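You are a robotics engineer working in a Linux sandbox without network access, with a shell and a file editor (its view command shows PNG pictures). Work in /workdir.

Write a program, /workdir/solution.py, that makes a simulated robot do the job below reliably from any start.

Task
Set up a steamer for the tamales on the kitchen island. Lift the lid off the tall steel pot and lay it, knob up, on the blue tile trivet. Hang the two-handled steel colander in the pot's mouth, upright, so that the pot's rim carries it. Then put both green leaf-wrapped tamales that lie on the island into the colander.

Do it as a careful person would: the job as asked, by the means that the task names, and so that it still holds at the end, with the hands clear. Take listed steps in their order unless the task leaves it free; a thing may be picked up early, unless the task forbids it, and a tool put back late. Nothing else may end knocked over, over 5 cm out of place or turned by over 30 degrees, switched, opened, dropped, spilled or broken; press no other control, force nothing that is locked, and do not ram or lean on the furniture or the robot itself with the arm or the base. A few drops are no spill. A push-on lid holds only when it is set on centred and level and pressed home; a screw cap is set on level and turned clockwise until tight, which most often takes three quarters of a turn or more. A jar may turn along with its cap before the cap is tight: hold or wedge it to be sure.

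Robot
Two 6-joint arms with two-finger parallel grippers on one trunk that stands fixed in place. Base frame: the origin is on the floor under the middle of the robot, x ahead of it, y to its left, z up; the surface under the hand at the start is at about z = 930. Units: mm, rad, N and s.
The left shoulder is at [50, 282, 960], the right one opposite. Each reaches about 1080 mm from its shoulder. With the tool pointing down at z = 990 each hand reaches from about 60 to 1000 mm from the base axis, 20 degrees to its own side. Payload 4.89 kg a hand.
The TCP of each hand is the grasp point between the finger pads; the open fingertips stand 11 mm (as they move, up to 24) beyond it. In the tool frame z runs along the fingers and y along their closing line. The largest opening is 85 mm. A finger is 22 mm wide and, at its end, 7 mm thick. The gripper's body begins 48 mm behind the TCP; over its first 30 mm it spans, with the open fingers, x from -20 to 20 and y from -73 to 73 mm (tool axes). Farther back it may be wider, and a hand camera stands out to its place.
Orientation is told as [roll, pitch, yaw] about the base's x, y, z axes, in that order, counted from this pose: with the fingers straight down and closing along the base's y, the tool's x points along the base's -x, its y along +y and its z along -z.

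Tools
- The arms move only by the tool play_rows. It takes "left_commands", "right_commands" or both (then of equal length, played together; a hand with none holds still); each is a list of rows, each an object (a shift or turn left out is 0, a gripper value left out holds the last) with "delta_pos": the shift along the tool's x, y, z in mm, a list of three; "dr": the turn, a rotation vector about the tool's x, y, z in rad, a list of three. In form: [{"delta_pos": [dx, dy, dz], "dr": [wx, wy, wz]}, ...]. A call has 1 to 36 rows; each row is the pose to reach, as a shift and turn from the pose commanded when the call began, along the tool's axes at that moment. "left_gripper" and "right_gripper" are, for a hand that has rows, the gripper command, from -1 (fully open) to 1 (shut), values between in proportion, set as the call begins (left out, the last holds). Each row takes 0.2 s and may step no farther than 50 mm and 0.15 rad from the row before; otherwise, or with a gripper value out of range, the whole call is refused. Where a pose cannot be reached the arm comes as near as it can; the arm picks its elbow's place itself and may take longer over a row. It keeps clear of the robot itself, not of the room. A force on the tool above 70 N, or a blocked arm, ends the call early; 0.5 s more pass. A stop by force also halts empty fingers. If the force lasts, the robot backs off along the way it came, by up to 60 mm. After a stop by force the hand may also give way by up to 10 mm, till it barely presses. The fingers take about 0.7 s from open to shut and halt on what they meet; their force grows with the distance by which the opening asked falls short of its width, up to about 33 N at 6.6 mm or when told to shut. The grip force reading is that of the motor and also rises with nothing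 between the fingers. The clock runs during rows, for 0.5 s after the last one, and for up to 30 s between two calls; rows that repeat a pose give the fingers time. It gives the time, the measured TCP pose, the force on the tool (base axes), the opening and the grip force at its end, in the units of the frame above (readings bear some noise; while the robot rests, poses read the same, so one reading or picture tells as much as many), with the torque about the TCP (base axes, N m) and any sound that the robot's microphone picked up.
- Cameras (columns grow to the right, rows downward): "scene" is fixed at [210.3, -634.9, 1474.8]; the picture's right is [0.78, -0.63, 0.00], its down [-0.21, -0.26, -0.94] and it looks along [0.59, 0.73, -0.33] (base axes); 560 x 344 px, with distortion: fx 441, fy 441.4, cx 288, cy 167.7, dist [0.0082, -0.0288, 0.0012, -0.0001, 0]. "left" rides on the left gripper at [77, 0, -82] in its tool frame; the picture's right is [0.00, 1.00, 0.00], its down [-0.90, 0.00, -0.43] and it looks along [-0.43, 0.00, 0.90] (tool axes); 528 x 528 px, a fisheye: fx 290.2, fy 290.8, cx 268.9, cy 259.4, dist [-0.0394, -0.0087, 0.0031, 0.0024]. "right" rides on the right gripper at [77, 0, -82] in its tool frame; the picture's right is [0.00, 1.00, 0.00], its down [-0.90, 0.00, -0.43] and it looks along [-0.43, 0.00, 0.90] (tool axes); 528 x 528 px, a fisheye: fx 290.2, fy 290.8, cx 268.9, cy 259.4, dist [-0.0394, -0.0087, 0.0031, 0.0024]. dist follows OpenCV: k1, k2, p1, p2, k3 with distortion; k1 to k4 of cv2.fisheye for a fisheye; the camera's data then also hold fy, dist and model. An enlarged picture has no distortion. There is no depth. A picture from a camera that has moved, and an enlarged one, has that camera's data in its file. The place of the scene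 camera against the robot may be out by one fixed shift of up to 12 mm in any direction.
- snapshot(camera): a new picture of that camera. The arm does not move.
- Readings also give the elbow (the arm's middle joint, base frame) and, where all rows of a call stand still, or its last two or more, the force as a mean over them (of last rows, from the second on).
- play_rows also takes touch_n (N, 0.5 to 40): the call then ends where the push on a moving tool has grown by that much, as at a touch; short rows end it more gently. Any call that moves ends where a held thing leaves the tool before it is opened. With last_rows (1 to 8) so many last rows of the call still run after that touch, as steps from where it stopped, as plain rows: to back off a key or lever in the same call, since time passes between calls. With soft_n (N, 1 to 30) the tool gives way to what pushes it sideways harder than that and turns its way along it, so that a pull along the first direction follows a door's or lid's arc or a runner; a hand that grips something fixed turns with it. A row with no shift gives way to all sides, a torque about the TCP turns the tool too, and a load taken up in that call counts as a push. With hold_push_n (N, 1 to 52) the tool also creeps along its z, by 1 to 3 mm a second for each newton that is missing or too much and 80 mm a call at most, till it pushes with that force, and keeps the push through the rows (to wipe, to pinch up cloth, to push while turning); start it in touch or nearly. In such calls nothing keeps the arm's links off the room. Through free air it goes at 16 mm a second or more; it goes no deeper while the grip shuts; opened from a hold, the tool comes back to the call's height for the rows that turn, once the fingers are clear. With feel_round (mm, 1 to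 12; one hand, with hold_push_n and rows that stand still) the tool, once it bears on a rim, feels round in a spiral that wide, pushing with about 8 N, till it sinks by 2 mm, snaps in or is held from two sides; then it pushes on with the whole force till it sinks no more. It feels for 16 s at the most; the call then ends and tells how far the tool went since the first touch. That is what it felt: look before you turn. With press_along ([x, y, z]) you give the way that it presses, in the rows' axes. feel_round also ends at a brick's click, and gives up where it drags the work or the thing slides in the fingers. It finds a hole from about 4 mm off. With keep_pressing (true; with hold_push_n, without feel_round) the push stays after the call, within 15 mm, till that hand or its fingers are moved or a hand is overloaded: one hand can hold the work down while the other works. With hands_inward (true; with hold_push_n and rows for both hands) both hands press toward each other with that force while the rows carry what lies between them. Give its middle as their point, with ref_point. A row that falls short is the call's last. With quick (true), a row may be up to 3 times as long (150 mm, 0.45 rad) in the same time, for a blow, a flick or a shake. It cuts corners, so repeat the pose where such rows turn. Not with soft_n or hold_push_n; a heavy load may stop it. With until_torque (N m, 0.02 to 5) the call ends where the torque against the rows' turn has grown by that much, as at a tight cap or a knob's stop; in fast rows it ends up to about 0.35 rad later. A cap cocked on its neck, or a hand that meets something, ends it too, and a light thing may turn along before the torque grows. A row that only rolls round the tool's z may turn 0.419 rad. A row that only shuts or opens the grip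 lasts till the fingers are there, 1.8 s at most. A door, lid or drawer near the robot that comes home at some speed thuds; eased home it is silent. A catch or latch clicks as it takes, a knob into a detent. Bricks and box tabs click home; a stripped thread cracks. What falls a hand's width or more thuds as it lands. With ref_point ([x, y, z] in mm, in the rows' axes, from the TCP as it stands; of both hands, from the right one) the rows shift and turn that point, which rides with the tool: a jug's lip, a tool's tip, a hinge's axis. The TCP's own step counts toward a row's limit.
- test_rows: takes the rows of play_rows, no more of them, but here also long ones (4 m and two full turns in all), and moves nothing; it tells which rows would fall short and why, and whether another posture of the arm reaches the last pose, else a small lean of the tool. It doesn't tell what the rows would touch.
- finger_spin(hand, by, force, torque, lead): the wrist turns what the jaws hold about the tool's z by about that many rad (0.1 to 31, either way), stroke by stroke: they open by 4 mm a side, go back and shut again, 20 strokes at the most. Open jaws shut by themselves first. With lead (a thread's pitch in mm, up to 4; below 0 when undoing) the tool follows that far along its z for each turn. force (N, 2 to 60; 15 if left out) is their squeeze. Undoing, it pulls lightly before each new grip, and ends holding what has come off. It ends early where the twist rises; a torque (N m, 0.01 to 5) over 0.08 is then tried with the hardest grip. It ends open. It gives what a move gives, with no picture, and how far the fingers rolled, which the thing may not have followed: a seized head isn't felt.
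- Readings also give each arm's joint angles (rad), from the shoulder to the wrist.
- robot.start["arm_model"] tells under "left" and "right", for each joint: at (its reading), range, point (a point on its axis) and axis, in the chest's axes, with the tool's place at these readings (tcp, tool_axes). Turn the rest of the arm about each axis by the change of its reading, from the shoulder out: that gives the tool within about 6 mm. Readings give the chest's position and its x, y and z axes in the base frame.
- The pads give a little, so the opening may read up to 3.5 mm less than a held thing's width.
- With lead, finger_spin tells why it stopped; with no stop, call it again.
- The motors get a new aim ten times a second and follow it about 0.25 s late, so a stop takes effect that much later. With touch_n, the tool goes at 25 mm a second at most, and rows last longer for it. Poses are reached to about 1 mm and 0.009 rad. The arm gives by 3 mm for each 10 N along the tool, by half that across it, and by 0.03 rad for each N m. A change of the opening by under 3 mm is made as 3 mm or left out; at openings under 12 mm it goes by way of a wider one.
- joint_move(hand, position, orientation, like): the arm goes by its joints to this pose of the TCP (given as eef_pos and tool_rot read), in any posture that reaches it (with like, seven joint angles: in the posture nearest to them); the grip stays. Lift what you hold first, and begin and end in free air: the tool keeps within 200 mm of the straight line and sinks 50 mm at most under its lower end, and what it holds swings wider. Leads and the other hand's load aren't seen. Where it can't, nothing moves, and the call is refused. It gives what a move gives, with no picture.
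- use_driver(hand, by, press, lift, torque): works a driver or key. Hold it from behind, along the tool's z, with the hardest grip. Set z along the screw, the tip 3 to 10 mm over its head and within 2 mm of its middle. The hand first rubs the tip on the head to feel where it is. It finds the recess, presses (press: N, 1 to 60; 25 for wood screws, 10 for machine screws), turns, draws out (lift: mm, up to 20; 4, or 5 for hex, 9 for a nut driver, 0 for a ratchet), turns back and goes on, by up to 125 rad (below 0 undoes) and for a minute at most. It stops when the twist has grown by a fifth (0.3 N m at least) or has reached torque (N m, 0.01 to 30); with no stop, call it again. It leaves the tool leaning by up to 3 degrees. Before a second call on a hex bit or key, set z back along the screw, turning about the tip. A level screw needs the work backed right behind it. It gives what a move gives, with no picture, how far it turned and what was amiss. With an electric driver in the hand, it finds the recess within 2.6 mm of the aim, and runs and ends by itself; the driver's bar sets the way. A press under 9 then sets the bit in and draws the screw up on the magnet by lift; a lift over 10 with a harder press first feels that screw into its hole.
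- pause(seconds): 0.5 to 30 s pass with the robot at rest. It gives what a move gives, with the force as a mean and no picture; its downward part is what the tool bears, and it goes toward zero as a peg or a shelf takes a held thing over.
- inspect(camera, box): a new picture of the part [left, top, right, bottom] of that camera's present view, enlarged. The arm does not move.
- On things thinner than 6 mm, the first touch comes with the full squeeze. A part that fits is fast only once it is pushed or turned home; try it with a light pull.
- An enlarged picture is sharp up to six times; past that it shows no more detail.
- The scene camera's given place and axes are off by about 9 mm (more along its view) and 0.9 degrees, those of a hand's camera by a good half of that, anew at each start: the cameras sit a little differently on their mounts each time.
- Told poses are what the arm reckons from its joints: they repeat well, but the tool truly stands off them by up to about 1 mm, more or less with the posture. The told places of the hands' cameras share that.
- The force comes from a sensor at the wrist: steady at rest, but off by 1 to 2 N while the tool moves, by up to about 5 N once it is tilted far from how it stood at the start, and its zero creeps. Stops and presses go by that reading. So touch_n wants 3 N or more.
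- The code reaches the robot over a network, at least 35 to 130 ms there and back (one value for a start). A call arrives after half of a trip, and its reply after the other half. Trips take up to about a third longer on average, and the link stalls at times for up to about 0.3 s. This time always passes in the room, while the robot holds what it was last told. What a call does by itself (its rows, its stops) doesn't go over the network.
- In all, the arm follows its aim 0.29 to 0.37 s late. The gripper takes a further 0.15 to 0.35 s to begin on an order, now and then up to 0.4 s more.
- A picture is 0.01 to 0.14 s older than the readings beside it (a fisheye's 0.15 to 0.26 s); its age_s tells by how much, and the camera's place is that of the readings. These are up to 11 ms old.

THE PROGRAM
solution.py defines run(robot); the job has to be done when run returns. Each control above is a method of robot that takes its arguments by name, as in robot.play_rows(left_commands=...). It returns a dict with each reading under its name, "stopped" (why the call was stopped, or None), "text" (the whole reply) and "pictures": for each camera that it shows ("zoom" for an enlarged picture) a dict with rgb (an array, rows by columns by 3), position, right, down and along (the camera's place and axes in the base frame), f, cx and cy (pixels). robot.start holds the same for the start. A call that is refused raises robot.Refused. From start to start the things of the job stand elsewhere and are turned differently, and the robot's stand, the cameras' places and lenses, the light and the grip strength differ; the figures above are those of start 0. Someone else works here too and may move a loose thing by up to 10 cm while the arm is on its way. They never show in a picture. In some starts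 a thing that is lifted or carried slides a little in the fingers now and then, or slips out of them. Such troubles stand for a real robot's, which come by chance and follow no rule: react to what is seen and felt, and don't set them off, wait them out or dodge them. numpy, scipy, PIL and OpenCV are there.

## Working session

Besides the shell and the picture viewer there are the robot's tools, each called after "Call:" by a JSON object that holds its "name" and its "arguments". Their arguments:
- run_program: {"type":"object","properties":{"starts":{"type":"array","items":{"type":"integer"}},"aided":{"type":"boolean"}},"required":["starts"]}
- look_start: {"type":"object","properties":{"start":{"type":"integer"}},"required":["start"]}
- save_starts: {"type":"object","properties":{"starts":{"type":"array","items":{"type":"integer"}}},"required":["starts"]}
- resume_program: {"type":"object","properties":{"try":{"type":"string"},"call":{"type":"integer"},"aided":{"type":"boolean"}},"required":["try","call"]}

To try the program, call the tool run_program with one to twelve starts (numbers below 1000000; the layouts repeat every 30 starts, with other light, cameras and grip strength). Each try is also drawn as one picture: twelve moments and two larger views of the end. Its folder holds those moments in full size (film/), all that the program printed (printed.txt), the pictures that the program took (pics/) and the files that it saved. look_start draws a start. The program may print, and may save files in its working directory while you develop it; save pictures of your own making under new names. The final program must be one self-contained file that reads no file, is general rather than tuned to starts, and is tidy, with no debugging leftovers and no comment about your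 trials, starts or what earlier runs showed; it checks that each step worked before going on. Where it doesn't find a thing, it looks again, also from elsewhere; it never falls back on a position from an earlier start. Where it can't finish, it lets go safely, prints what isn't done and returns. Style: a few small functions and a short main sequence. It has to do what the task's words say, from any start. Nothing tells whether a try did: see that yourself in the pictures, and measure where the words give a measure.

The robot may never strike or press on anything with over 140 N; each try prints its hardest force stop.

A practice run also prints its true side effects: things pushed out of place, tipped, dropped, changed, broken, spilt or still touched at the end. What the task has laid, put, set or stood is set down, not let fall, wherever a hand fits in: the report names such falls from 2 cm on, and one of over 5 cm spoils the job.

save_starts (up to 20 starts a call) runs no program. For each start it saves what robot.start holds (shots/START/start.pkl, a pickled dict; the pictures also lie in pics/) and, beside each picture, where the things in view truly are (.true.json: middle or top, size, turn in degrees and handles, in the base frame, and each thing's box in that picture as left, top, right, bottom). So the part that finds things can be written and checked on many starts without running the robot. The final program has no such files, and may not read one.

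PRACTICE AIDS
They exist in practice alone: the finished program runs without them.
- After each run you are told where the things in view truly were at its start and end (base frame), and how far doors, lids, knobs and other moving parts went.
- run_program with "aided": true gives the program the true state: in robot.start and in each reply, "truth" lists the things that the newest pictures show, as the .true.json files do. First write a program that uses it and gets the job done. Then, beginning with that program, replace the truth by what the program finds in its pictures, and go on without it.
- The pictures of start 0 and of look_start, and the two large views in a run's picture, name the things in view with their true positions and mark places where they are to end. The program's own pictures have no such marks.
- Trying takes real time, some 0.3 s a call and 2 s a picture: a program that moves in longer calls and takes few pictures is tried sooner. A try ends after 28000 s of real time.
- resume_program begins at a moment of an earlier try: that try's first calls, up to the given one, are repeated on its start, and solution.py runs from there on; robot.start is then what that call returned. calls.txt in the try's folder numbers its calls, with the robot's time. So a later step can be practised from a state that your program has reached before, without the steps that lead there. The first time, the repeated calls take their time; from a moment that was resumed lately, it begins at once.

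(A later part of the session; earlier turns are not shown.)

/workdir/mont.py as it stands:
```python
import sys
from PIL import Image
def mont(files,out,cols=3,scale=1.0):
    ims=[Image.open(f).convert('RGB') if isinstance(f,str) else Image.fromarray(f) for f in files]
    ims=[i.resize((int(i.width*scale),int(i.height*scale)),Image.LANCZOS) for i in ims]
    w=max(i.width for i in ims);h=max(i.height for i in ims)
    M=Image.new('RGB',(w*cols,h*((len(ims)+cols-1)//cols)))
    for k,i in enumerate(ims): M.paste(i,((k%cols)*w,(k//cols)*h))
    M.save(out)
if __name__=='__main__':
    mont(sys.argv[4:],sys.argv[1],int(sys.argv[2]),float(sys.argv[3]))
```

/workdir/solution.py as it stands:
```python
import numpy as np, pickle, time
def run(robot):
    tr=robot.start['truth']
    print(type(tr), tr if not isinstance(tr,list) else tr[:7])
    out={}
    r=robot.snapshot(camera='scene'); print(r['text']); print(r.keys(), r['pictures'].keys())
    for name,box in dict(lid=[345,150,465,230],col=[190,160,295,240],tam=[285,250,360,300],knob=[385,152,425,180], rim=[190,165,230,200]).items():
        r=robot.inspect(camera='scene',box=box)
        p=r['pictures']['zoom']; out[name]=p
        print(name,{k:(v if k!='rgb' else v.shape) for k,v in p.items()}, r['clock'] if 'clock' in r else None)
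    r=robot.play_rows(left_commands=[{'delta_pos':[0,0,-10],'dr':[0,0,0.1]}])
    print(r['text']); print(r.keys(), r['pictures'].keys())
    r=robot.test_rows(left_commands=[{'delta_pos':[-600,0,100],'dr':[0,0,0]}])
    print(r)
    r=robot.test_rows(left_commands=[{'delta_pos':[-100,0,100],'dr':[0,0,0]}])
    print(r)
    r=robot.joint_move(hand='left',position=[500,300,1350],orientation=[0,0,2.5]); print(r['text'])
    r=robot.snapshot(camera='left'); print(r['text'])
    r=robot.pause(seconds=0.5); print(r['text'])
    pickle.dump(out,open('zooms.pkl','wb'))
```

View /tmp/a.png

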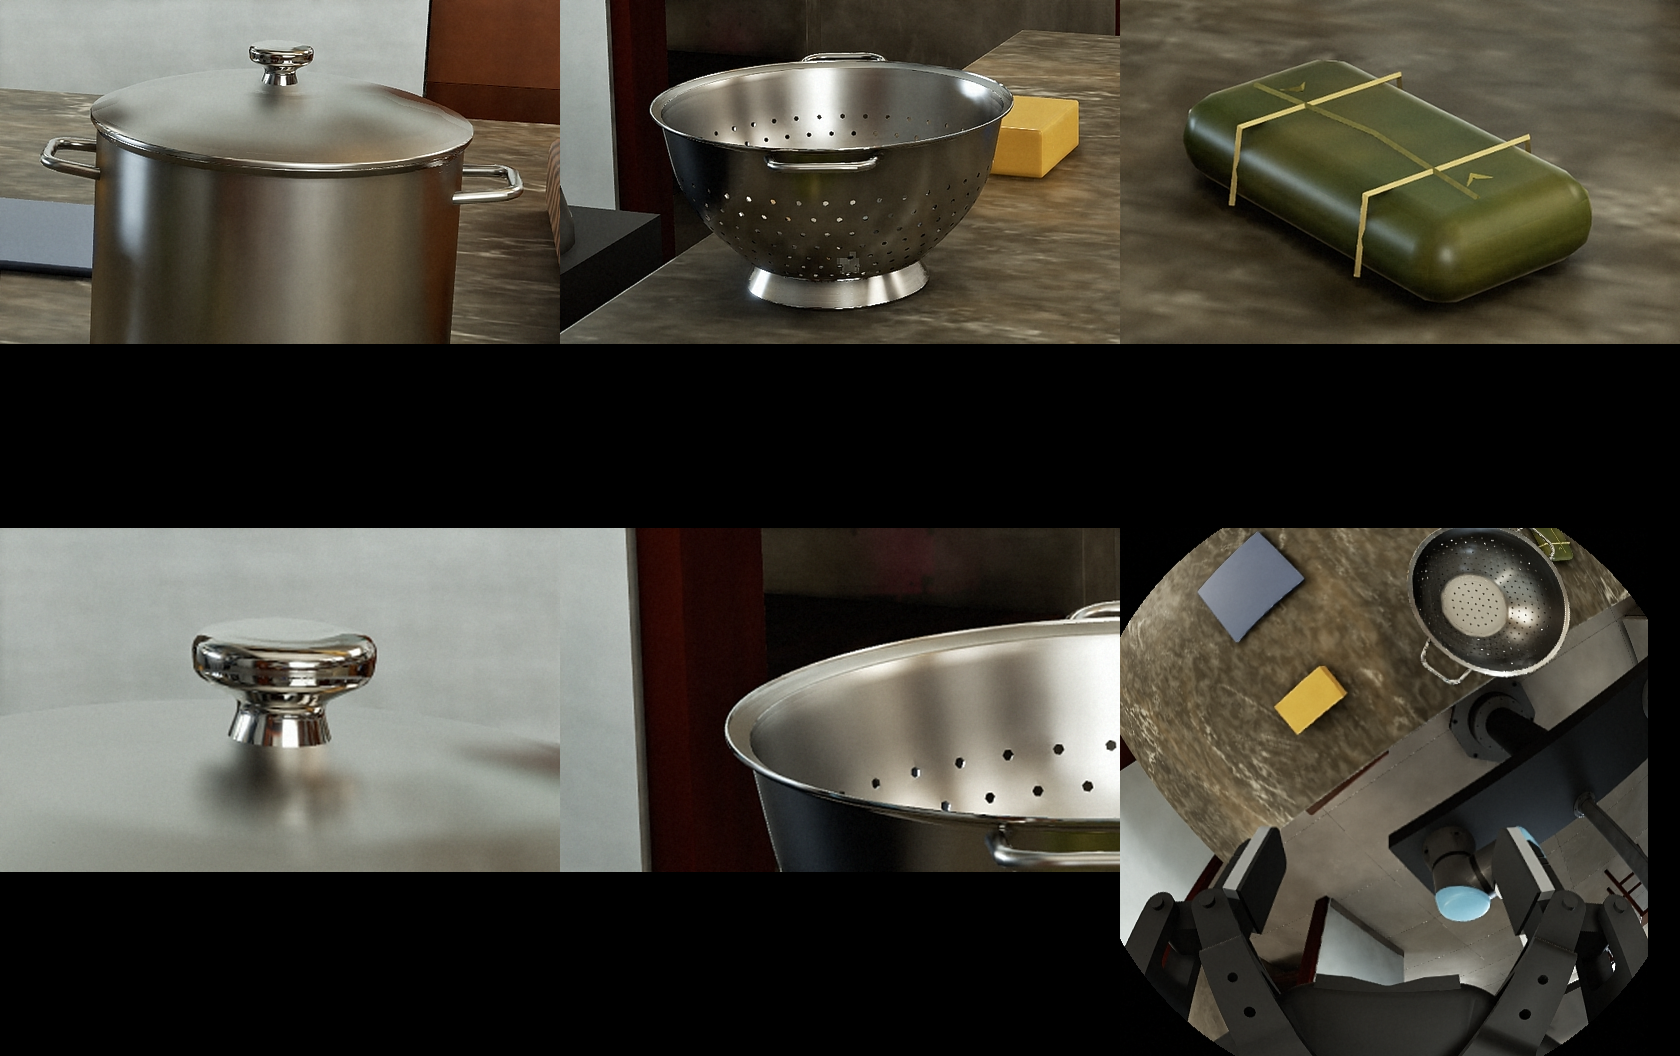

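```bash
cd /workdir; mkdir -p dev; cat > dev/kin.py <<'E'
import numpy as np
import cv2
from scipy.spatial.transform import Rotation as Rot

SIDE = {"left": 1.0, "right": -1.0}
DOWN = np.diag([-1.0, 1.0, -1.0])
UP = np.array([0.0, 0.0, 1.0])
UPPER, FORE, OFFSET, WRIST, HAND = 425.0, 392.0, 134.0, 100.0, 242.0
LOW = np.array([-2.967, -1.658, 0.035, -1.152, 0.25, -3.054])
HIGH = np.array([2.967, 1.955, 2.862, 4.765, 2.9, 3.054])


def unit(v):
    return v / np.maximum(np.linalg.norm(v, axis=-1, keepdims=True), 1e-9)


def dot(a, b):
    return (a * b).sum(-1)


def heading(a):
    a = np.asarray(a, float)
    return np.stack([np.cos(a), np.sin(a), np.zeros_like(a)], -1)


def solve_arm(hand, p, R):
    """Joint angles, spare reach and the joints' places for tool poses (elbow up)."""
    m = np.array([1.0, SIDE[hand], 1.0])
    base = np.array([60.0, 420.0, 960.0])
    x, z = R[..., 0] * m, R[..., 2] * m
    w = p * m - HAND * z - base
    a = np.arctan2(w[..., 1], w[..., 0]) + np.arcsin(np.clip(OFFSET / np.hypot(w[..., 0], w[..., 1]), -1, 1))
    u, n = heading(a), heading(a + np.pi / 2)
    ax = unit(np.cross(z, n))
    e = w - WRIST * ax
    s, h = dot(e, u), e[..., 2]
    d = np.hypot(s, h)
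    bend = np.arccos(np.clip((d * d - UPPER ** 2 - FORE ** 2) / (2 * UPPER * FORE), -1, 1))
    lift = np.arctan2(s, h) - np.arctan2(FORE * np.sin(bend), UPPER + FORE * np.cos(bend))
    pitch = lift + bend + np.arctan2(ax[..., 2], dot(ax, u))
    q = np.stack([-a, lift, bend, pitch, np.arccos(np.clip(-dot(z, n), -1, 1)),
                  np.arctan2(-dot(x, np.cross(ax, z)), -dot(x, ax))], -1)
    elbow = UPPER * (np.sin(lift)[..., None] * u + np.cos(lift)[..., None] * UP)
    chain = np.stack([-138 * n, elbow - 138 * n, elbow - 7 * n, e + (OFFSET - 7) * n, e, w], -2)
    return q, UPPER + FORE - d, (chain + base) * m


def pose_of(r, hand):
    return np.array(r[hand + "_eef_pos"], float), Rot.from_euler("xyz", r[hand + "_tool_rot"]).as_matrix() @ DOWN
E
cat > /tmp/t.py <<'E'
import sys; sys.path.insert(0,'dev')
from kin import *
import pickle
np.set_printoptions(precision=3,suppress=True,linewidth=150)
for s in [0,2]:
    st=pickle.load(open(f'shots/{s}/start.pkl','rb'))
    for h in SIDE:
        q,sp,ch=solve_arm(h,*pose_of(st,h)); print(q,st[h+'_joint angles'],ch[2],st[h+'_elbow'])
r={'left_eef_pos':[499.9, 299.8, 1350.2],'left_tool_rot':[0.002,0.002,2.497]}
print(solve_arm('left',*pose_of(r,'left'))[0],[-0.033, 0.005, 0.0, 1.009, 1.016, 1.569, 2.464])
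E
python3 /tmp/t.py
```

```text
[ 0.076 -0.247  1.36   1.113  1.571  0.076] [0.075, -0.246, 0.0, 1.36, 1.114, 1.571, 0.075] [ -44.04   420.894 1372.127] [-43.9, 421.0, 1372.0]
[ 0.489 -0.07   1.217  1.147  1.571  0.489] [0.489, -0.07, 0.0, 1.216, 1.147, 1.571, 0.489] [  30.295 -427.86  1383.946] [29.9, -427.9, 1384.0]
[ 0.489 -0.044  1.131  1.088  1.571  0.489] [0.489, -0.044, 0.0, 1.131, 1.087, 1.571, 0.489] [  40.315  422.538 1384.594] [40.0, 422.0, 1385.0]
[ 0.283 -0.302  1.397  1.097  1.571  0.281] [0.283, -0.302, 0.0, 1.396, 1.096, 1.573, 0.281] [ -63.477 -448.591 1365.722] [-62.9, -449.1, 1365.8]
[-0.033  0.007  1.007  1.014  1.568  2.464] [-0.033, 0.005, 0.0, 1.009, 1.016, 1.569, 2.464]
```

```bash
cd /workdir; cat > dev/mot.py <<'E'

def turned(a):
    return Rot.from_rotvec(np.asarray(a, float)[..., None] * UP).as_matrix()

def tool(lean_to, lean, spin):
    """Fingers leaning by `lean` toward heading `lean_to`; at spin 0 the camera is on the upper side."""
    a = np.stack(np.broadcast_arrays(lean_to, -np.asarray(lean), spin), -1)
    return Rot.from_euler("ZYZ", a.reshape(-1, 3)).as_matrix().reshape(a.shape[:-1] + (3, 3)) @ np.diag([1.0, -1.0, -1.0])

def line(a, b, mm=40.0, rad=0.12):
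    v = Rot.from_matrix(b[1] @ a[1].T).as_rotvec()
    n = max(1, int(np.ceil(max(np.linalg.norm(b[0] - a[0]) / mm, np.linalg.norm(v) / rad))))
    return [(a[0] + (b[0] - a[0]) * t, Rot.from_rotvec(v * t).as_matrix() @ a[1]) for t in np.arange(1, n + 1) / n]

class Bot:
    def __init__(s, robot):
        s.robot, s.r = robot, robot.start
    def pose(s, hand):
        return pose_of(s.r, hand)
    def play(s, hand, poses, grip=None, **kw):
        for i in range(0, len(poses), 36):
            p, R = s.pose(hand)
            rows = [{"delta_pos": (R.T @ (q - p)).tolist(), "dr": Rot.from_matrix(R.T @ Q).as_rotvec().tolist()} for q, Q in poses[i:i + 36]]
            a = {hand + "_commands": rows}
            if grip is not None: a[hand + "_gripper"] = float(np.clip(1 - grip / 42.5, -1, 1))
            s.r = s.robot.play_rows(**a, **kw)
            if s.r["stopped"]: break
        return s.r["stopped"]
    def go(s, hand, p, R=None, mm=40.0, grip=None, **kw):
        a = s.pose(hand)
        return s.play(hand, line(a, (np.array(p, float), a[1] if R is None else R), mm), grip, **kw)
    def grip(s, hand, w, n=4):
        return s.play(hand, [s.pose(hand)] * n, w)
    def jump(s, hand, p, R):
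        q = solve_arm(hand, np.array(p, float), R)[0]
        s.r = s.robot.joint_move(hand=hand, position=[float(v) for v in p], orientation=Rot.from_matrix(R @ DOWN).as_euler("xyz").tolist(), like=np.insert(q, 2, 0).tolist())
    def say(s, hand, tag):
        r = s.r
        print(tag, r['clock'], r['stopped'], 'p', r[hand+'_eef_pos'], 'rot', r[hand+'_tool_rot'], 'F', r.get(hand+'_mean force', r[hand+'_wrist_force']), 'M', r[hand+'_moment'], 'w', r[hand+'_width'], 'ff', r[hand+'_finger_force'], {k: v for k, v in r.items() if 'sound' in k or 'heard' in k})

def project(pic, pts):
    d = (np.asarray(pts, float) - pic["position"]) @ np.array([pic["right"], pic["down"], pic["along"]]).T
    r = np.maximum(np.hypot(d[..., 0], d[..., 1]), 1e-9)
    k = pic.get("dist", np.zeros(5))
    if pic.get("model") == "fisheye":
        t = np.arctan2(r, d[..., 2]); t2 = t * t
        g = t * (1 + t2 * (k[0] + t2 * (k[1] + t2 * (k[2] + t2 * k[3]))))
    else:
        t = r / np.maximum(d[..., 2], 1e-3); t2 = np.minimum(t * t, 1.5)
        g = t * (1 + t2 * (k[0] + t2 * k[1]))
    return np.stack([pic["cx"] + pic["f"] * g * d[..., 0] / r, pic["cy"] + pic.get("fy", pic["f"]) * g * d[..., 1] / r], -1)

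def zoom_on(robot, cam, pic, pt, half):
    u, v = project(pic, pt); h = half * pic['f'] / np.linalg.norm(np.array(pt) - pic['position'])
    H, W = pic['rgb'].shape[:2]
    return robot.inspect(camera=cam, box=[int(max(0,u - h)), int(max(0,v - h)), int(min(W,u + h)), int(min(H,v + h))])['pictures']['zoom']

def truth(r, name):
    return [t for t in r['truth'] if t['name'] == name]
E
cat > dev/e1.py <<'E'
import pickle
def run(robot):
    b=Bot(robot); sc=robot.start['pictures']['scene']
    np.set_printoptions(precision=3,suppress=True,linewidth=200)
    out=[]
    # profiles of the hand
    p=np.array([560,-250,1120.])
    for yaw,w in [(0.2,85),(0.2+np.pi/2,85),(0.2+np.pi/2,38),(0.2+np.pi/2,0)]:
        b.go('right',p,turned(yaw)@DOWN,grip=w); b.grip('right',w); b.say('right','prof')
        out.append((b.pose('right'),b.r['right_width'],zoom_on(robot,'scene',sc,p+[0,0,90],140)))
    pickle.dump(out,open('prof.pkl','wb'))
    b.go('right',[350,-450,1300],DOWN,grip=85)
    lid=truth(robot.start,'stock pot lid')[0]; c=np.array(lid['centre']); c[2]=1144
    tri=np.array(truth(robot.start,'tile trivet')[0]['centre'])
    az=np.arctan2(c[1]-420,c[0]-60)-0.15
    R=tool(az,np.radians(55),0); z=R[:,2]
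    g=c-8*z
    print(solve_arm('left',g,R)[:2])
    b.jump('left',g-70*z+[0,0,20],R); b.say('left','pre'); print(b.r['left_joint angles'],solve_arm('left',*b.pose('left')))
    robot.snapshot(camera='left')
    b.go('left',g-30*z,R); b.go('left',g,R,mm=10,touch_n=5); b.say('left','at')
    robot.snapshot(camera='left')
    b.grip('left',0,6); b.say('left','grip')
    zoom_on(robot,'scene',sc,c,100)
    b.go('left',g+[0,0,25],R,mm=8); b.grip('left',None); b.say('left','lift')
    zoom_on(robot,'scene',sc,c,130)
    robot.snapshot(camera='left')
    az2=np.arctan2(tri[1]-420,tri[0]-60)-0.15
    R2=tool(az2,np.radians(55),0); t=tri.copy(); t[2]=1144+938-1096; g2=t-8*R2[:,2]
    b.go('left',[g2[0],g2[1],g[2]+25],R2,mm=25); b.grip('left',None); b.say('left','over')
    robot.snapshot(camera='left')
    b.go('left',g2+[0,0,15],R2,mm=25); b.grip('left',None); b.say('left','low')
    b.go('left',g2-[0,0,10],R2,mm=3,touch_n=3); b.grip('left',None); b.say('left','down'); print(g2)
    b.grip('left',85); b.go('left',g2-80*R2[:,2]+[0,0,30],R2); b.say('left','away')
    robot.snapshot(camera='left'); robot.snapshot(camera='scene')
E
cat dev/kin.py dev/mot.py dev/e1.py > solution.py
```

```text
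(no output)
```

Call:
{"name": "run_program", "arguments": {"starts": [19], "aided": true}}

```text
start 19: the program ran to its end; ended at 47 s after 35 calls; force stops 0; side effects: none; picture: runs/003_start19/film.png
truly, at the start (base frame, mm): stock pot lid middle [958.0, 82.0, 1123.0], turned -83.0 degrees; tile trivet middle [914.0, 368.0, 934.0], turned -169.0 degrees; colander middle [550.0, 35.0, 992.0], turned -99.0 degrees; stock pot middle [958.0, 82.0, 1016.0], turned -83.0 degrees; leaf-wrapped tamal middle [777.0, -178.0, 944.0], turned 176.0 degrees; leaf-wrapped tamal middle [960.0, -362.0, 944.0], turned -143.0 degrees
truly, at the end (base frame, mm): stock pot lid middle [913.0, 368.0, 965.0], turned -66.0 degrees; tile trivet middle [914.0, 368.0, 934.0], turned -169.0 degrees; colander middle [550.0, 35.0, 992.0], turned -99.0 degrees; stock pot middle [958.0, 82.0, 1016.0], turned -83.0 degrees; leaf-wrapped tamal middle [777.0, -178.0, 944.0], turned 176.0 degrees; leaf-wrapped tamal middle [960.0, -362.0, 944.0], turned -143.0 degrees; block of cheese middle [580.0, 377.0, 950.0]
prof 3.8 None p [559.7, -250.2, 1119.7] rot [0.004, -0.004, 0.197] F [0.17, -0.4, 0.39] M [0.01, 0.04, 0.02] w 85.3 ff 0.0 {}
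prof 8.9 None p [560.0, -250.2, 1120.2] rot [0.003, 0.0, 1.772] F [-0.33, -0.26, 0.36] M [0.05, -0.04, -0.01] w 85.3 ff 0.0 {}
prof 12.0 None p [560.0, -250.2, 1120.2] rot [0.003, 0.0, 1.772] F [-0.34, -0.25, 0.38] M [0.0, -0.07, -0.01] w 37.5 ff 0.0 {}
prof 15.2 None p [559.9, -250.1, 1120.2] rot [-0.005, 0.003, 1.771] F [0.44, 0.2, -0.26] M [-0.04, 0.04, -0.01] w 0.0 ff 19.1 {}
(array([0.142, 0.776, 0.938, 2.641, 1.272, 2.924]), np.float64(88.06374103372298))
pre 22.6 None p [902.6, 113.5, 1208.9] rot [0.002, 0.962, 2.632] F [-1.1, -0.6, 0.8] M [0.14, 0.0, 0.14] w 85.3 ff 0.1 {}
[0.112, 0.597, 0.0, 1.087, 2.606, 1.244, 2.906] (array([0.111, 0.596, 1.087, 2.606, 1.245, 2.905]), np.float64(117.56213052757334), array([[  44.757,  282.844,  960.   ],
       [ 281.964,  256.482, 1311.658],
       [ 296.433,  386.681, 1311.658],
       [ 683.564,  343.657, 1267.575],
       [ 669.536,  217.434, 1267.575],
       [ 729.538,  210.765, 1347.295]]))
at 25.7 None p [952.2, 85.8, 1148.4] rot [0.002, 0.96, 2.64] F [-0.1, 0.2, 0.6] M [0.06, 0.05, 0.0] w 85.3 ff 0.1 {}
grip 28.3 None p [952.1, 86.1, 1149.1] rot [0.002, 0.958, 2.639] F [0.06, -0.11, 2.46] M [-0.07, 0.11, -0.14] w 36.7 ff 22.8 {}
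lift 31.4 None p [952.9, 85.4, 1172.0] rot [0.002, 0.955, 2.632] F [-0.35, -0.27, -1.97] M [0.13, 0.06, 0.04] w 36.7 ff 22.4 {}
over 36.3 None p [907.4, 369.0, 1174.1] rot [0.0, 0.966, 2.93] F [-0.27, -0.74, -2.04] M [0.14, 0.05, 0.1] w 36.7 ff 23.0 {}
low 40.0 None p [906.9, 369.7, 1005.9] rot [0.0, 0.956, 2.931] F [-0.24, -0.87, -1.74] M [0.18, 0.1, 0.14] w 36.7 ff 22.7 {}
down 43.2 None p [907.7, 370.0, 996.8] rot [0.0, 0.956, 2.931] F [-0.3, -0.74, -1.72] M [0.15, 0.02, 0.11] w 36.7 ff 22.9 {}
[907.592 369.371 990.589]
away 46.6 None p [843.2, 382.8, 1065.5] rot [-0.004, 0.964, 2.929] F [-0.5, -0.9, -0.4] M [0.13, -0.08, 0.13] w 84.8 ff 0.1 {}
```

```bash
cd /workdir; ls runs/003_start19/pics/*.png; python3 mont.py /tmp/a.png 3 1 $(ls runs/003_start19/pics/*.png | grep -v 000_)
```

```text
runs/003_start19/pics/000_left.png
runs/003_start19/pics/000_right.png
runs/003_start19/pics/000_scene.png
runs/003_start19/pics/003_zoom.png
runs/003_start19/pics/007_zoom.png
runs/003_start19/pics/010_zoom.png
runs/003_start19/pics/014_zoom.png
runs/003_start19/pics/018_left.png
runs/003_start19/pics/022_left.png
runs/003_start19/pics/024_zoom.png
runs/003_start19/pics/028_zoom.png
runs/003_start19/pics/029_left.png
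runs/003_start19/pics/032_left.png
runs/003_start19/pics/041_left.png
runs/003_start19/pics/042_scene.png
```

View /tmp/a.png

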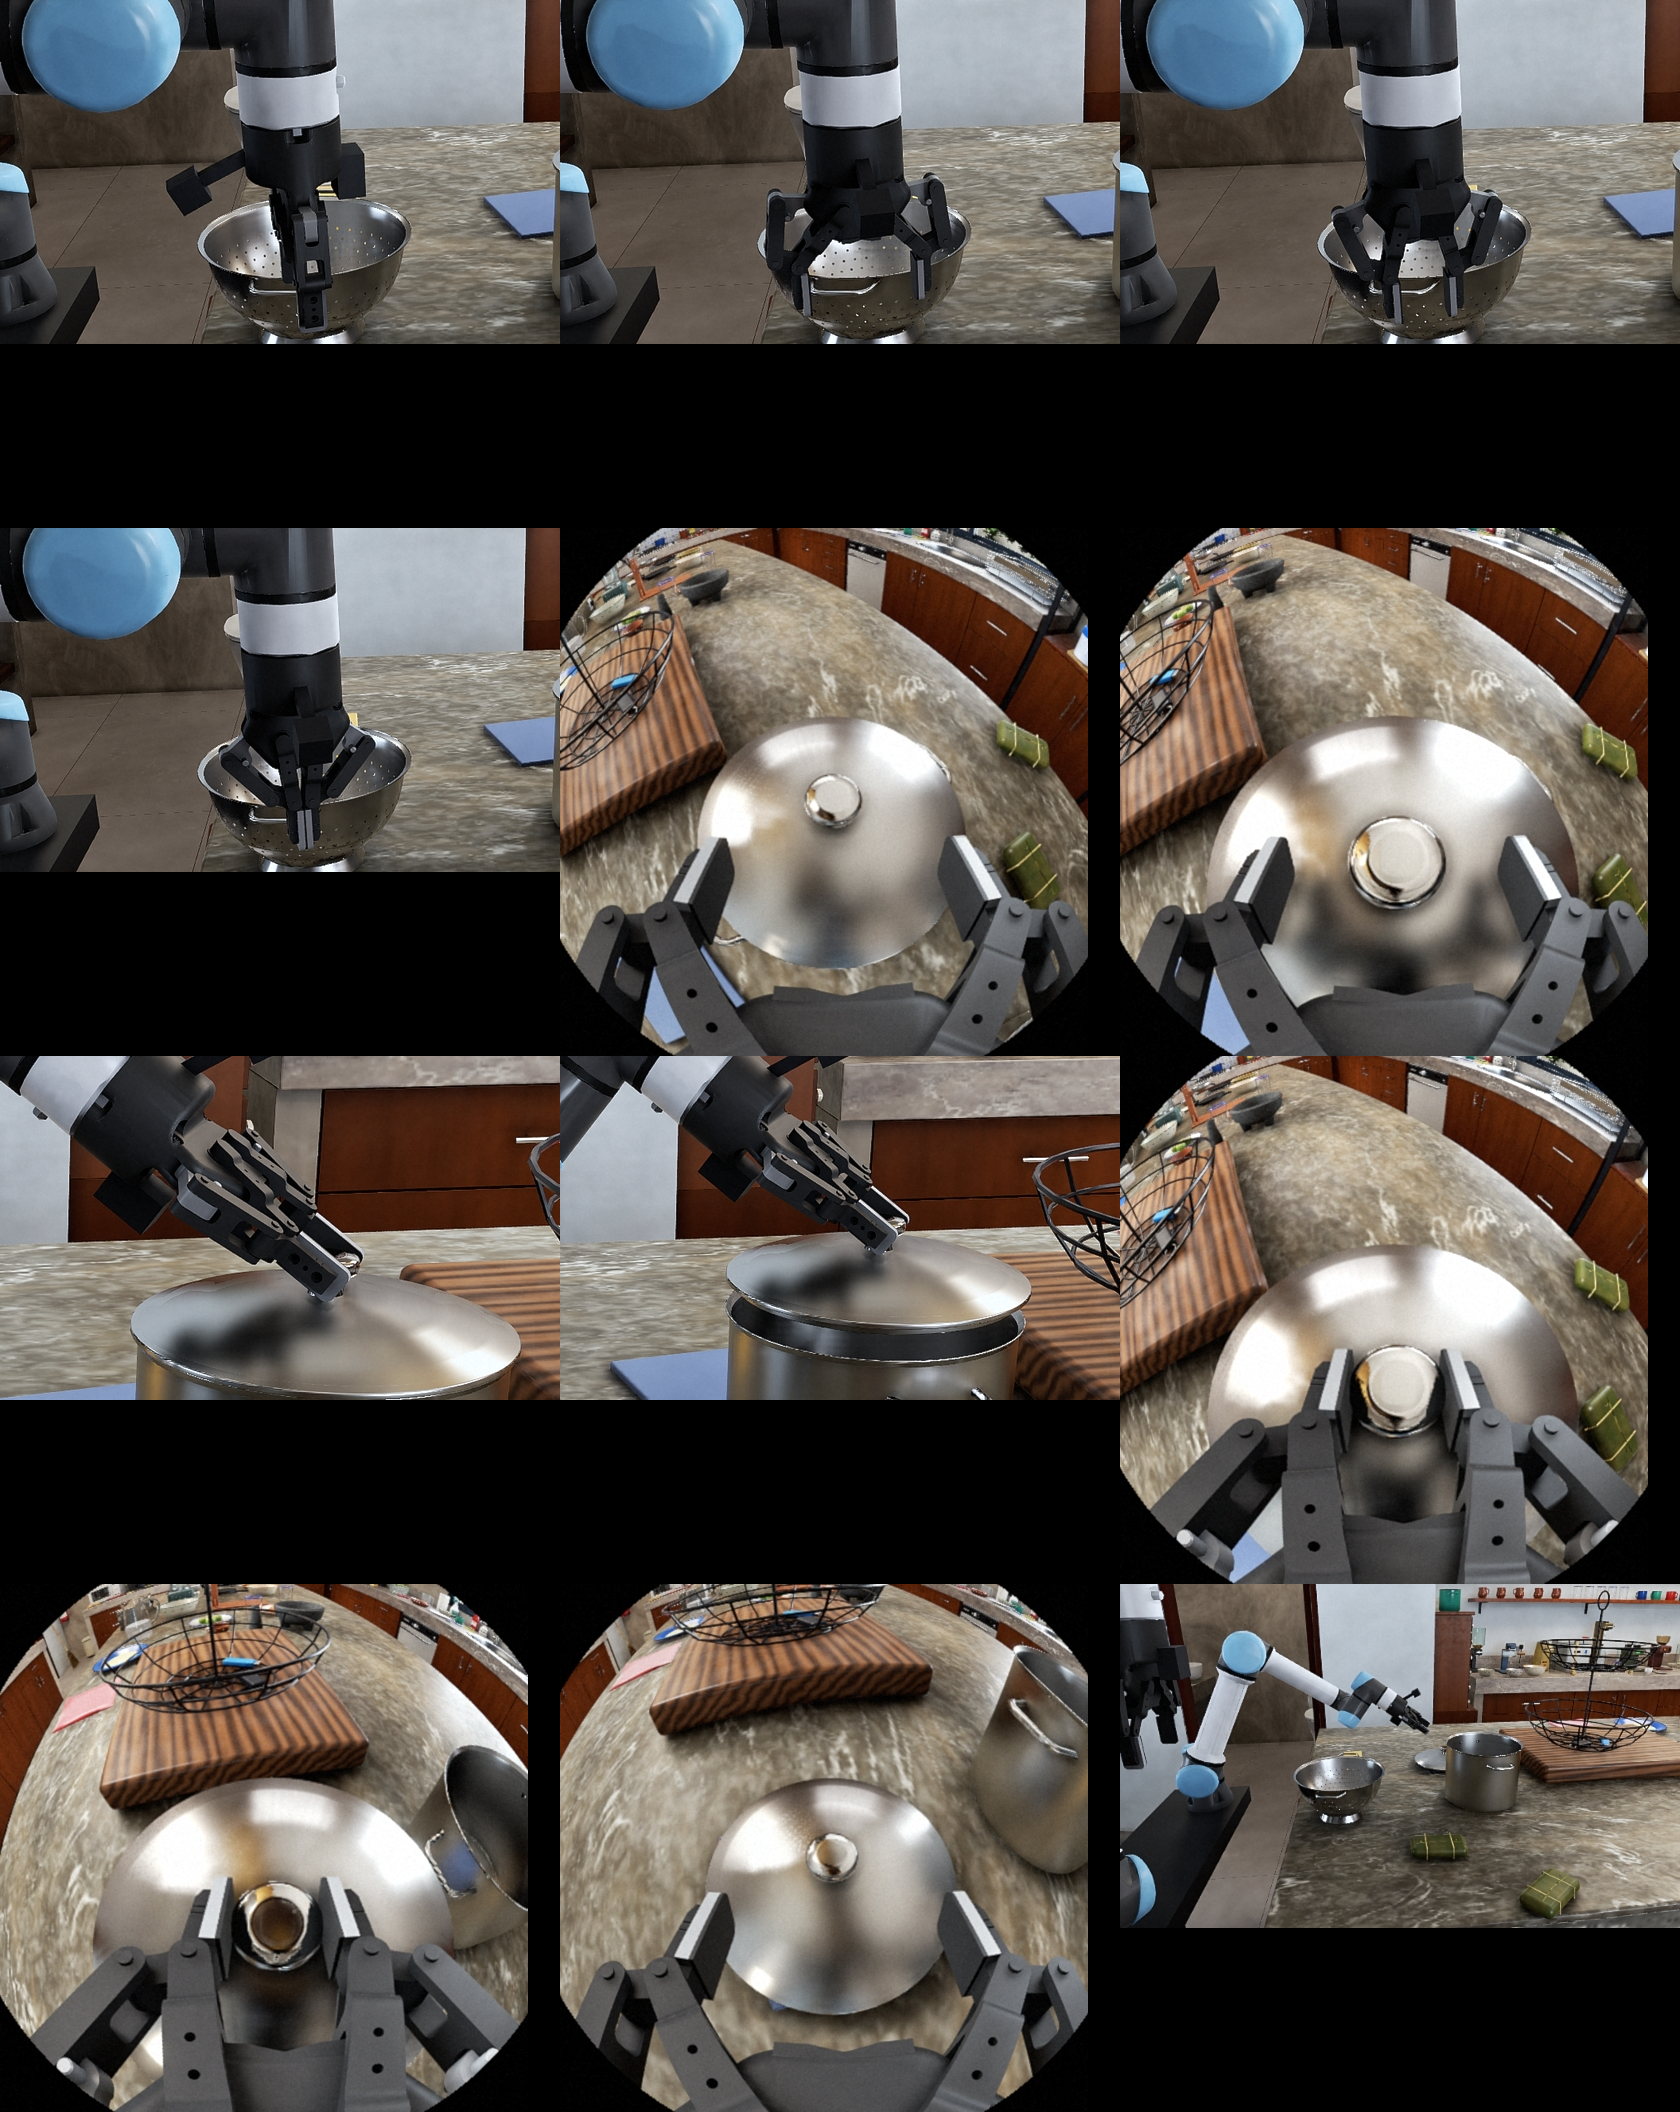

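```bash
cd /workdir; cat > dev/e2.py <<'E'
import pickle
def run(robot):
    b=Bot(robot); sc=robot.snapshot(camera='scene'); tr=sc; sc=sc['pictures']['scene']
    np.set_printoptions(precision=3,suppress=True,linewidth=200)
    def tell():
        r=robot.snapshot(camera='scene')
        for t in r['truth']:
            if t['name'] in ('colander','leaf-wrapped tamal','stock pot'): print('   ',t['name'],t['centre'],t['yaw'],t['tilt'],t['size'],t['foot_top_z'])
    col=np.array(truth(tr,'colander')[0]['centre']); col[2]=1054
    pot=np.array(truth(tr,'stock pot')[0]['centre']); pot[2]=1102
    b.go('left',b.pose('left')[0]+[-60,0,200])
    az=-0.3
    R=tool(az,np.radians(25),np.pi/2); z=R[:,2]
    g=col-113.5*heading(az)+5*z
    print(solve_arm('left',g,R)[:2])
    b.jump('left',g-150*z,R); b.go('left',g-60*z,R,grip=40); b.say('left','pre')
    robot.snapshot(camera='left')
    b.go('left',g,R,mm=10,touch_n=8); b.say('left','at'); print(b.r['text'][:300])
    b.grip('left',0,6); b.say('left','grip'); tell()
    zoom_on(robot,'scene',sc,col,170)
    b.go('left',g+[0,0,30],R,mm=8); b.grip('left',None); b.say('left','lift'); tell()
    zoom_on(robot,'scene',sc,col,170)
    robot.snapshot(camera='left')
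    b.go('left',g+[0,0,200],R,mm=20); b.grip('left',None); b.say('left','up'); tell()
    g2=g-col+pot
    print(solve_arm('left',g2+[0,0,145],R)[:2])
    b.go('left',g2+[0,0,145],R,mm=20); b.grip('left',None); b.say('left','over'); tell()
    robot.snapshot(camera='left')
    b.go('left',g2+[0,0,85],R,mm=20); b.grip('left',None); b.say('left','low')
    for k in range(80,20,-4):
        b.go('left',g2+[0,0,k],R,mm=4); b.grip('left',None,3); b.say('left','down%d'%k)
        if b.r['left_mean force'][2]>4: break
    tell()
    zoom_on(robot,'scene',sc,pot,170)
    b.grip('left',35); b.say('left','open'); tell()
    b.go('left',b.pose('left')[0]-80*z,R,mm=20); b.say('left','away'); tell()
    zoom_on(robot,'scene',sc,pot,170)
    robot.snapshot(camera='left')
    b.go('left',[500,450,1330],R)
    t=min(truth(tr,'leaf-wrapped tamal'),key=lambda t:t['centre'][0]); c=np.array(t['centre']); az=np.radians(t['yaw']-180)
    R=tool(az,0.3,0); z=R[:,2]; g=np.array([c[0],c[1],952.])-6*z*[1,1,0]
    print(solve_arm('right',g,R)[:2])
    b.jump('right',g-150*z,R); robot.snapshot(camera='right')
    b.go('right',g-50*z,R); robot.snapshot(camera='right')
    b.go('right',g,R,mm=10,touch_n=8); b.say('right','at'); robot.snapshot(camera='right')
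    for w in (76,72.8,69.6,66.4):
        b.grip('right',w,5); b.say('right','grip%s'%w)
    b.go('right',g+[0,0,15],R,mm=8); b.grip('right',None); b.say('right','lift'); tell()
    robot.snapshot(camera='right')
    b.go('right',g,R,mm=8); b.grip('right',85); b.go('right',g-100*z,R); b.say('right','end'); tell()
E
cat dev/kin.py dev/mot.py dev/e2.py > solution.py; tail -8 runs/003_start19/calls.txt
```

```text
28 38.5 s play_rows
29 40.0 s play_rows
30 41.7 s play_rows
31 43.2 s play_rows
32 45.3 s play_rows
33 46.6 s play_rows
34 46.7 s snapshot
35 46.7 s snapshot
```

Call:
{"name": "resume_program", "arguments": {"try": "003_start19", "call": 35, "aided": true}}

```text
start 19: the program ran to its end; ended at 135 s after 68 calls; force stops 0; side effects: none; picture: runs/004_start19/film.png
truly, at the start (base frame, mm): stock pot lid middle [958.0, 82.0, 1123.0], turned -83.0 degrees; tile trivet middle [914.0, 368.0, 934.0], turned -169.0 degrees; colander middle [550.0, 35.0, 992.0], turned -99.0 degrees; stock pot middle [958.0, 82.0, 1016.0], turned -83.0 degrees; leaf-wrapped tamal middle [777.0, -178.0, 944.0], turned 176.0 degrees; leaf-wrapped tamal middle [960.0, -362.0, 944.0], turned -143.0 degrees
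truly, at the end (base frame, mm): stock pot lid middle [913.0, 368.0, 965.0], turned -66.0 degrees; tile trivet middle [914.0, 368.0, 934.0], turned -169.0 degrees; colander middle [966.0, 76.0, 1088.0], turned -106.0 degrees; stock pot middle [962.0, 75.0, 1016.0], turned -80.0 degrees; leaf-wrapped tamal middle [777.0, -178.0, 944.0], turned 176.0 degrees; leaf-wrapped tamal middle [960.0, -362.0, 944.0], turned -143.0 degrees; block of cheese middle [580.0, 377.0, 950.0]
  colander [966.0, 76.0, 1088.0] -106.0 4 [300.0, 236.0, 125.0] [1014.0, 1162.0]
    stock pot [962.0, 75.0, 1016.0] -80.0 0 [277.0, 219.0, 172.0] [930.0, 1102.0]
    leaf-wrapped tamal [777.0, -178.0, 944.0] 176.0 0 [130.0, 70.0, 28.0] [930.0, 958.0]
    leaf-wrapped tamal [960.0, -362.0, 944.0] -143.0 0 [130.0, 70.0, 28.0] [930.0, 958.0]
away 109.1 None p [822.6, 123.8, 1215.2] rot [0.403, 0.005, -1.88] F [-0.1, -0.2, 0.0] M [0.06, 0.02, 0.01] w 34.8 ff 0.0 {}
    colander [966.0, 76.0, 1088.0] -106.0 4 [300.0, 236.0, 125.0] [1014.0, 1162.0]
    stock pot [962.0, 75.0, 1016.0] -80.0 0 [277.0, 219.0, 172.0] [930.0, 1102.0]
    leaf-wrapped tamal [777.0, -178.0, 944.0] 176.0 0 [130.0, 70.0, 28.0] [930.0, 958.0]
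    leaf-wrapped tamal [960.0, -362.0, 944.0] -143.0 0 [130.0, 70.0, 28.0] [930.0, 958.0]
(array([ 0.171,  0.559,  1.448,  2.299,  1.641, -2.911]), np.float64(204.55613146729263))
at 120.1 None p [775.3, -178.2, 952.7] rot [-0.005, 0.302, 3.07] F [-0.4, 0.8, -1.2] M [-0.12, -0.11, 0.0] w 85.3 ff 0.0 {}
grip76 122.3 None p [775.2, -178.2, 952.8] rot [0.004, 0.302, 3.072] F [-0.15, 0.44, -0.77] M [-0.09, -0.03, 0.01] w 76.4 ff 0.0 {}
grip72.8 124.0 None p [775.2, -178.2, 952.8] rot [0.004, 0.302, 3.072] F [-0.11, 0.41, -0.7] M [-0.07, -0.04, 0.02] w 73.2 ff 0.1 {}
grip69.6 125.7 None p [775.2, -178.1, 952.9] rot [0.004, 0.302, 3.072] F [-0.08, 0.84, -0.82] M [-0.09, -0.05, 0.01] w 70.5 ff 0.2 {}
grip66.4 127.4 None p [775.2, -178.1, 952.3] rot [0.004, 0.302, 3.072] F [-0.39, 1.07, -0.57] M [-0.15, -0.1, -0.03] w 68.0 ff 3.2 {}
lift 130.0 None p [775.3, -177.9, 967.4] rot [-0.006, 0.302, 3.07] F [0.02, 0.2, -3.4] M [-0.04, -0.08, 0.0] w 68.0 ff 3.0 {}
    colander [966.0, 76.0, 1088.0] -106.0 4 [300.0, 236.0, 125.0] [1014.0, 1162.0]
    stock pot [962.0, 75.0, 1016.0] -80.0 0 [277.0, 219.0, 172.0] [930.0, 1102.0]
    leaf-wrapped tamal [777.0, -178.0, 959.0] 176.0 0 [130.0, 70.0, 28.0] [945.0, 973.0]
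    leaf-wrapped tamal [960.0, -362.0, 944.0] -143.0 0 [130.0, 70.0, 28.0] [930.0, 958.0]
end 134.5 None p [745.6, -175.8, 1047.5] rot [0.002, 0.297, 3.072] F [-0.4, 0.9, -1.5] M [-0.11, -0.12, -0.02] w 85.3 ff 0.0 {}
    colander [966.0, 76.0, 1088.0] -106.0 4 [300.0, 236.0, 125.0] [1014.0, 1162.0]
    stock pot [962.0, 75.0, 1016.0] -80.0 0 [277.0, 219.0, 172.0] [930.0, 1102.0]
    leaf-wrapped tamal [777.0, -178.0, 944.0] 176.0 0 [130.0, 70.0, 28.0] [930.0, 958.0]
    leaf-wrapped tamal [960.0, -362.0, 944.0] -143.0 0 [130.0, 70.0, 28.0] [930.0, 958.0]
```

```bash
cd /workdir; grep -v -E 'tamal|^(left|right)_' runs/004_start19/printed.txt | head -52 | cut -c1-200;  python3 mont.py /tmp/a.png 4 0.7 $(ls runs/004_start19/pics/*.png | grep -v -E '000_|scene')
```

```text
(array([ 0.528, -0.098,  2.077,  2.405,  1.666, -1.364]), np.float64(401.44861296959107))
pre 56.2 None p [419.5, 76.1, 1103.6] rot [0.433, -0.002, -1.866] F [-0.8, -0.3, 0.9] M [0.07, -0.06, 0.06] w 40.5 ff 0.0 {}
at 59.4 None p [443.9, 67.8, 1049.8] rot [0.44, 0.0, -1.874] F [-0.5, 0.1, 0.8] M [-0.01, -0.01, 0.01] w 40.5 ff 0.1 {}
clock: 59.4
grip 62.8 None p [444.1, 67.8, 1049.4] rot [0.426, 0.009, -1.875] F [-0.18, 0.15, 0.43] M [0.14, 0.39, 0.0] w 8.1 ff 22.9 {}
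    colander [554.0, 30.0, 999.0] -102.0 3 [300.0, 236.0, 125.0] [928.0, 1070.0]
    stock pot [958.0, 82.0, 1016.0] -83.0 0 [277.0, 219.0, 172.0] [930.0, 1102.0]
lift 66.9 None p [443.2, 68.2, 1080.1] rot [0.447, -0.002, -1.868] F [0.0, -0.37, -3.36] M [0.23, 0.36, 0.02] w 8.1 ff 22.3 {}
    colander [554.0, 30.0, 1032.0] -101.0 4 [300.0, 236.0, 125.0] [960.0, 1104.0]
    stock pot [958.0, 82.0, 1016.0] -83.0 0 [277.0, 219.0, 172.0] [930.0, 1102.0]
up 71.1 None p [442.8, 68.5, 1248.8] rot [0.442, 0.0, -1.866] F [-0.06, -0.04, -3.16] M [0.21, 0.4, 0.02] w 7.3 ff 23.1 {}
    colander [553.0, 29.0, 1194.0] -104.0 3 [300.0, 236.0, 125.0] [1123.0, 1264.0]
    stock pot [958.0, 82.0, 1016.0] -83.0 0 [277.0, 219.0, 172.0] [930.0, 1102.0]
(array([ 0.197,  0.707,  0.508,  1.649,  1.527, -1.665]), np.float64(26.162328073584945))
over 78.5 None p [852.1, 112.6, 1241.0] rot [0.434, -0.002, -1.874] F [-0.29, -0.56, -3.5] M [0.1, 0.31, -0.02] w 8.1 ff 23.0 {}
    colander [950.0, 76.0, 1154.0] -107.0 11 [300.0, 236.0, 125.0] [1065.0, 1243.0]
    stock pot [958.0, 82.0, 1016.0] -83.0 0 [277.0, 219.0, 172.0] [930.0, 1102.0]
low 81.5 None p [851.6, 115.8, 1183.1] rot [0.436, -0.001, -1.871] F [-1.57, 1.77, -1.42] M [0.16, 0.37, 0.12] w 7.3 ff 22.8 {}
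down80 84.0 None p [851.3, 115.4, 1177.7] rot [0.435, 0.0, -1.866] F [-1.93, 3.06, -0.85] M [0.18, 0.43, 0.19] w 6.8 ff 22.6 {}
down76 86.4 None p [851.9, 115.2, 1174.4] rot [0.436, 0.002, -1.864] F [-2.15, 2.83, -0.93] M [0.26, 0.4, 0.26] w 6.5 ff 22.6 {}
down72 88.8 None p [851.2, 114.7, 1168.8] rot [0.442, -0.004, -1.872] F [-2.0, 3.53, -0.52] M [0.12, 0.26, 0.26] w 5.9 ff 22.3 {}
down68 91.2 None p [851.2, 114.4, 1166.8] rot [0.441, 0.003, -1.876] F [-4.29, 4.27, 0.54] M [-0.06, 0.06, 0.17] w 5.9 ff 22.2 {}
down64 93.6 None p [850.7, 114.9, 1161.6] rot [0.44, 0.0, -1.877] F [-6.18, 2.25, 1.36] M [0.01, -0.12, 0.1] w 5.9 ff 22.4 {}
down60 96.0 None p [851.8, 114.2, 1157.6] rot [0.436, -0.003, -1.869] F [-5.39, 1.38, 1.23] M [-0.04, -0.06, -0.05] w 6.5 ff 22.8 {}
down56 98.5 None p [851.3, 115.0, 1153.9] rot [0.438, -0.004, -1.869] F [-5.71, 1.38, 1.41] M [0.01, -0.09, 0.05] w 6.5 ff 22.3 {}
down52 100.9 None p [852.5, 115.1, 1150.2] rot [0.437, -0.002, -1.872] F [-5.1, 2.31, 3.11] M [-0.15, -0.14, 0.21] w 6.8 ff 22.8 {}
down48 103.3 None p [852.2, 115.5, 1146.9] rot [0.447, 0.002, -1.866] F [-0.85, 3.34, 5.63] M [-0.13, -0.02, 0.25] w 6.8 ff 22.7 {}
    colander [967.0, 76.0, 1088.0] -106.0 4 [300.0, 236.0, 125.0] [1013.0, 1163.0]
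    stock pot [962.0, 75.0, 1016.0] -80.0 0 [277.0, 219.0, 172.0] [930.0, 1102.0]
open 106.6 None p [852.1, 115.4, 1147.6] rot [0.454, 0.002, -1.862] F [-0.04, -0.06, 0.83] M [0.08, 0.04, 0.01] w 34.8 ff 0.0 {}
    colander [966.0, 76.0, 1088.0] -106.0 4 [300.0, 236.0, 125.0] [1014.0, 1162.0]
    stock pot [962.0, 75.0, 1016.0] -80.0 0 [277.0, 219.0, 172.0] [930.0, 1102.0]
away 109.1 None p [822.6, 123.8, 1215.2] rot [0.403, 0.005, -1.88] F [-0.1, -0.2, 0.0] M [0.06, 0.02, 0.01] w 34.8 ff 0.0 {}
    colander [966.0, 76.0, 1088.0] -106.0 4 [300.0, 236.0, 125.0] [1014.0, 1162.0]
    stock pot [962.0, 75.0, 1016.0] -80.0 0 [277.0, 219.0, 172.0] [930.0, 1102.0]
(array([ 0.171,  0.559,  1.448,  2.299,  1.641, -2.911]), np.float64(204.55613146729263))
at 120.1 None p [775.3, -178.2, 952.7] rot [-0.005, 0.302, 3.07] F [-0.4, 0.8, -1.2] M [-0.12, -0.11, 0.0] w 85.3 ff 0.0 {}
grip76 122.3 None p [775.2, -178.2, 952.8] rot [0.004, 0.302, 3.072] F [-0.15, 0.44, -0.77] M [-0.09, -0.03, 0.01] w 76.4 ff 0.0 {}
grip72.8 124.0 None p [775.2, -178.2, 952.8] rot [0.004, 0.302, 3.072] F [-0.11, 0.41, -0.7] M [-0.07, -0.04, 0.02] w 73.2 ff 0.1 {}
grip69.6 125.7 None p [775.2, -178.1, 952.9] rot [0.004, 0.302, 3.072] F [-0.08, 0.84, -0.82] M [-0.09, -0.05, 0.01] w 70.5 ff 0.2 {}
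grip66.4 127.4 None p [775.2, -178.1, 952.3] rot [0.004, 0.302, 3.072] F [-0.39, 1.07, -0.57] M [-0.15, -0.1, -0.03] w 68.0 ff 3.2 {}
lift 130.0 None p [775.3, -177.9, 967.4] rot [-0.006, 0.302, 3.07] F [0.02, 0.2, -3.4] M [-0.04, -0.08, 0.0] w 68.0 ff 3.0 {}
    colander [966.0, 76.0, 1088.0] -106.0 4 [300.0, 236.0, 125.0] [1014.0, 1162.0]
    stock pot [962.0, 75.0, 1016.0] -80.0 0 [277.0, 219.0, 172.0] [930.0, 1102.0]
end 134.5 None p [745.6, -175.8, 1047.5] rot [0.002, 0.297, 3.072] F [-0.4, 0.9, -1.5] M [-0.11, -0.12, -0.02] w 85.3 ff 0.0 {}
    colander [966.0, 76.0, 1088.0] -106.0 4 [300.0, 236.0, 125.0] [1014.0, 1162.0]
    stock pot [962.0, 75.0, 1016.0] -80.0 0 [277.0, 219.0, 172.0] [930.0, 1102.0]
```

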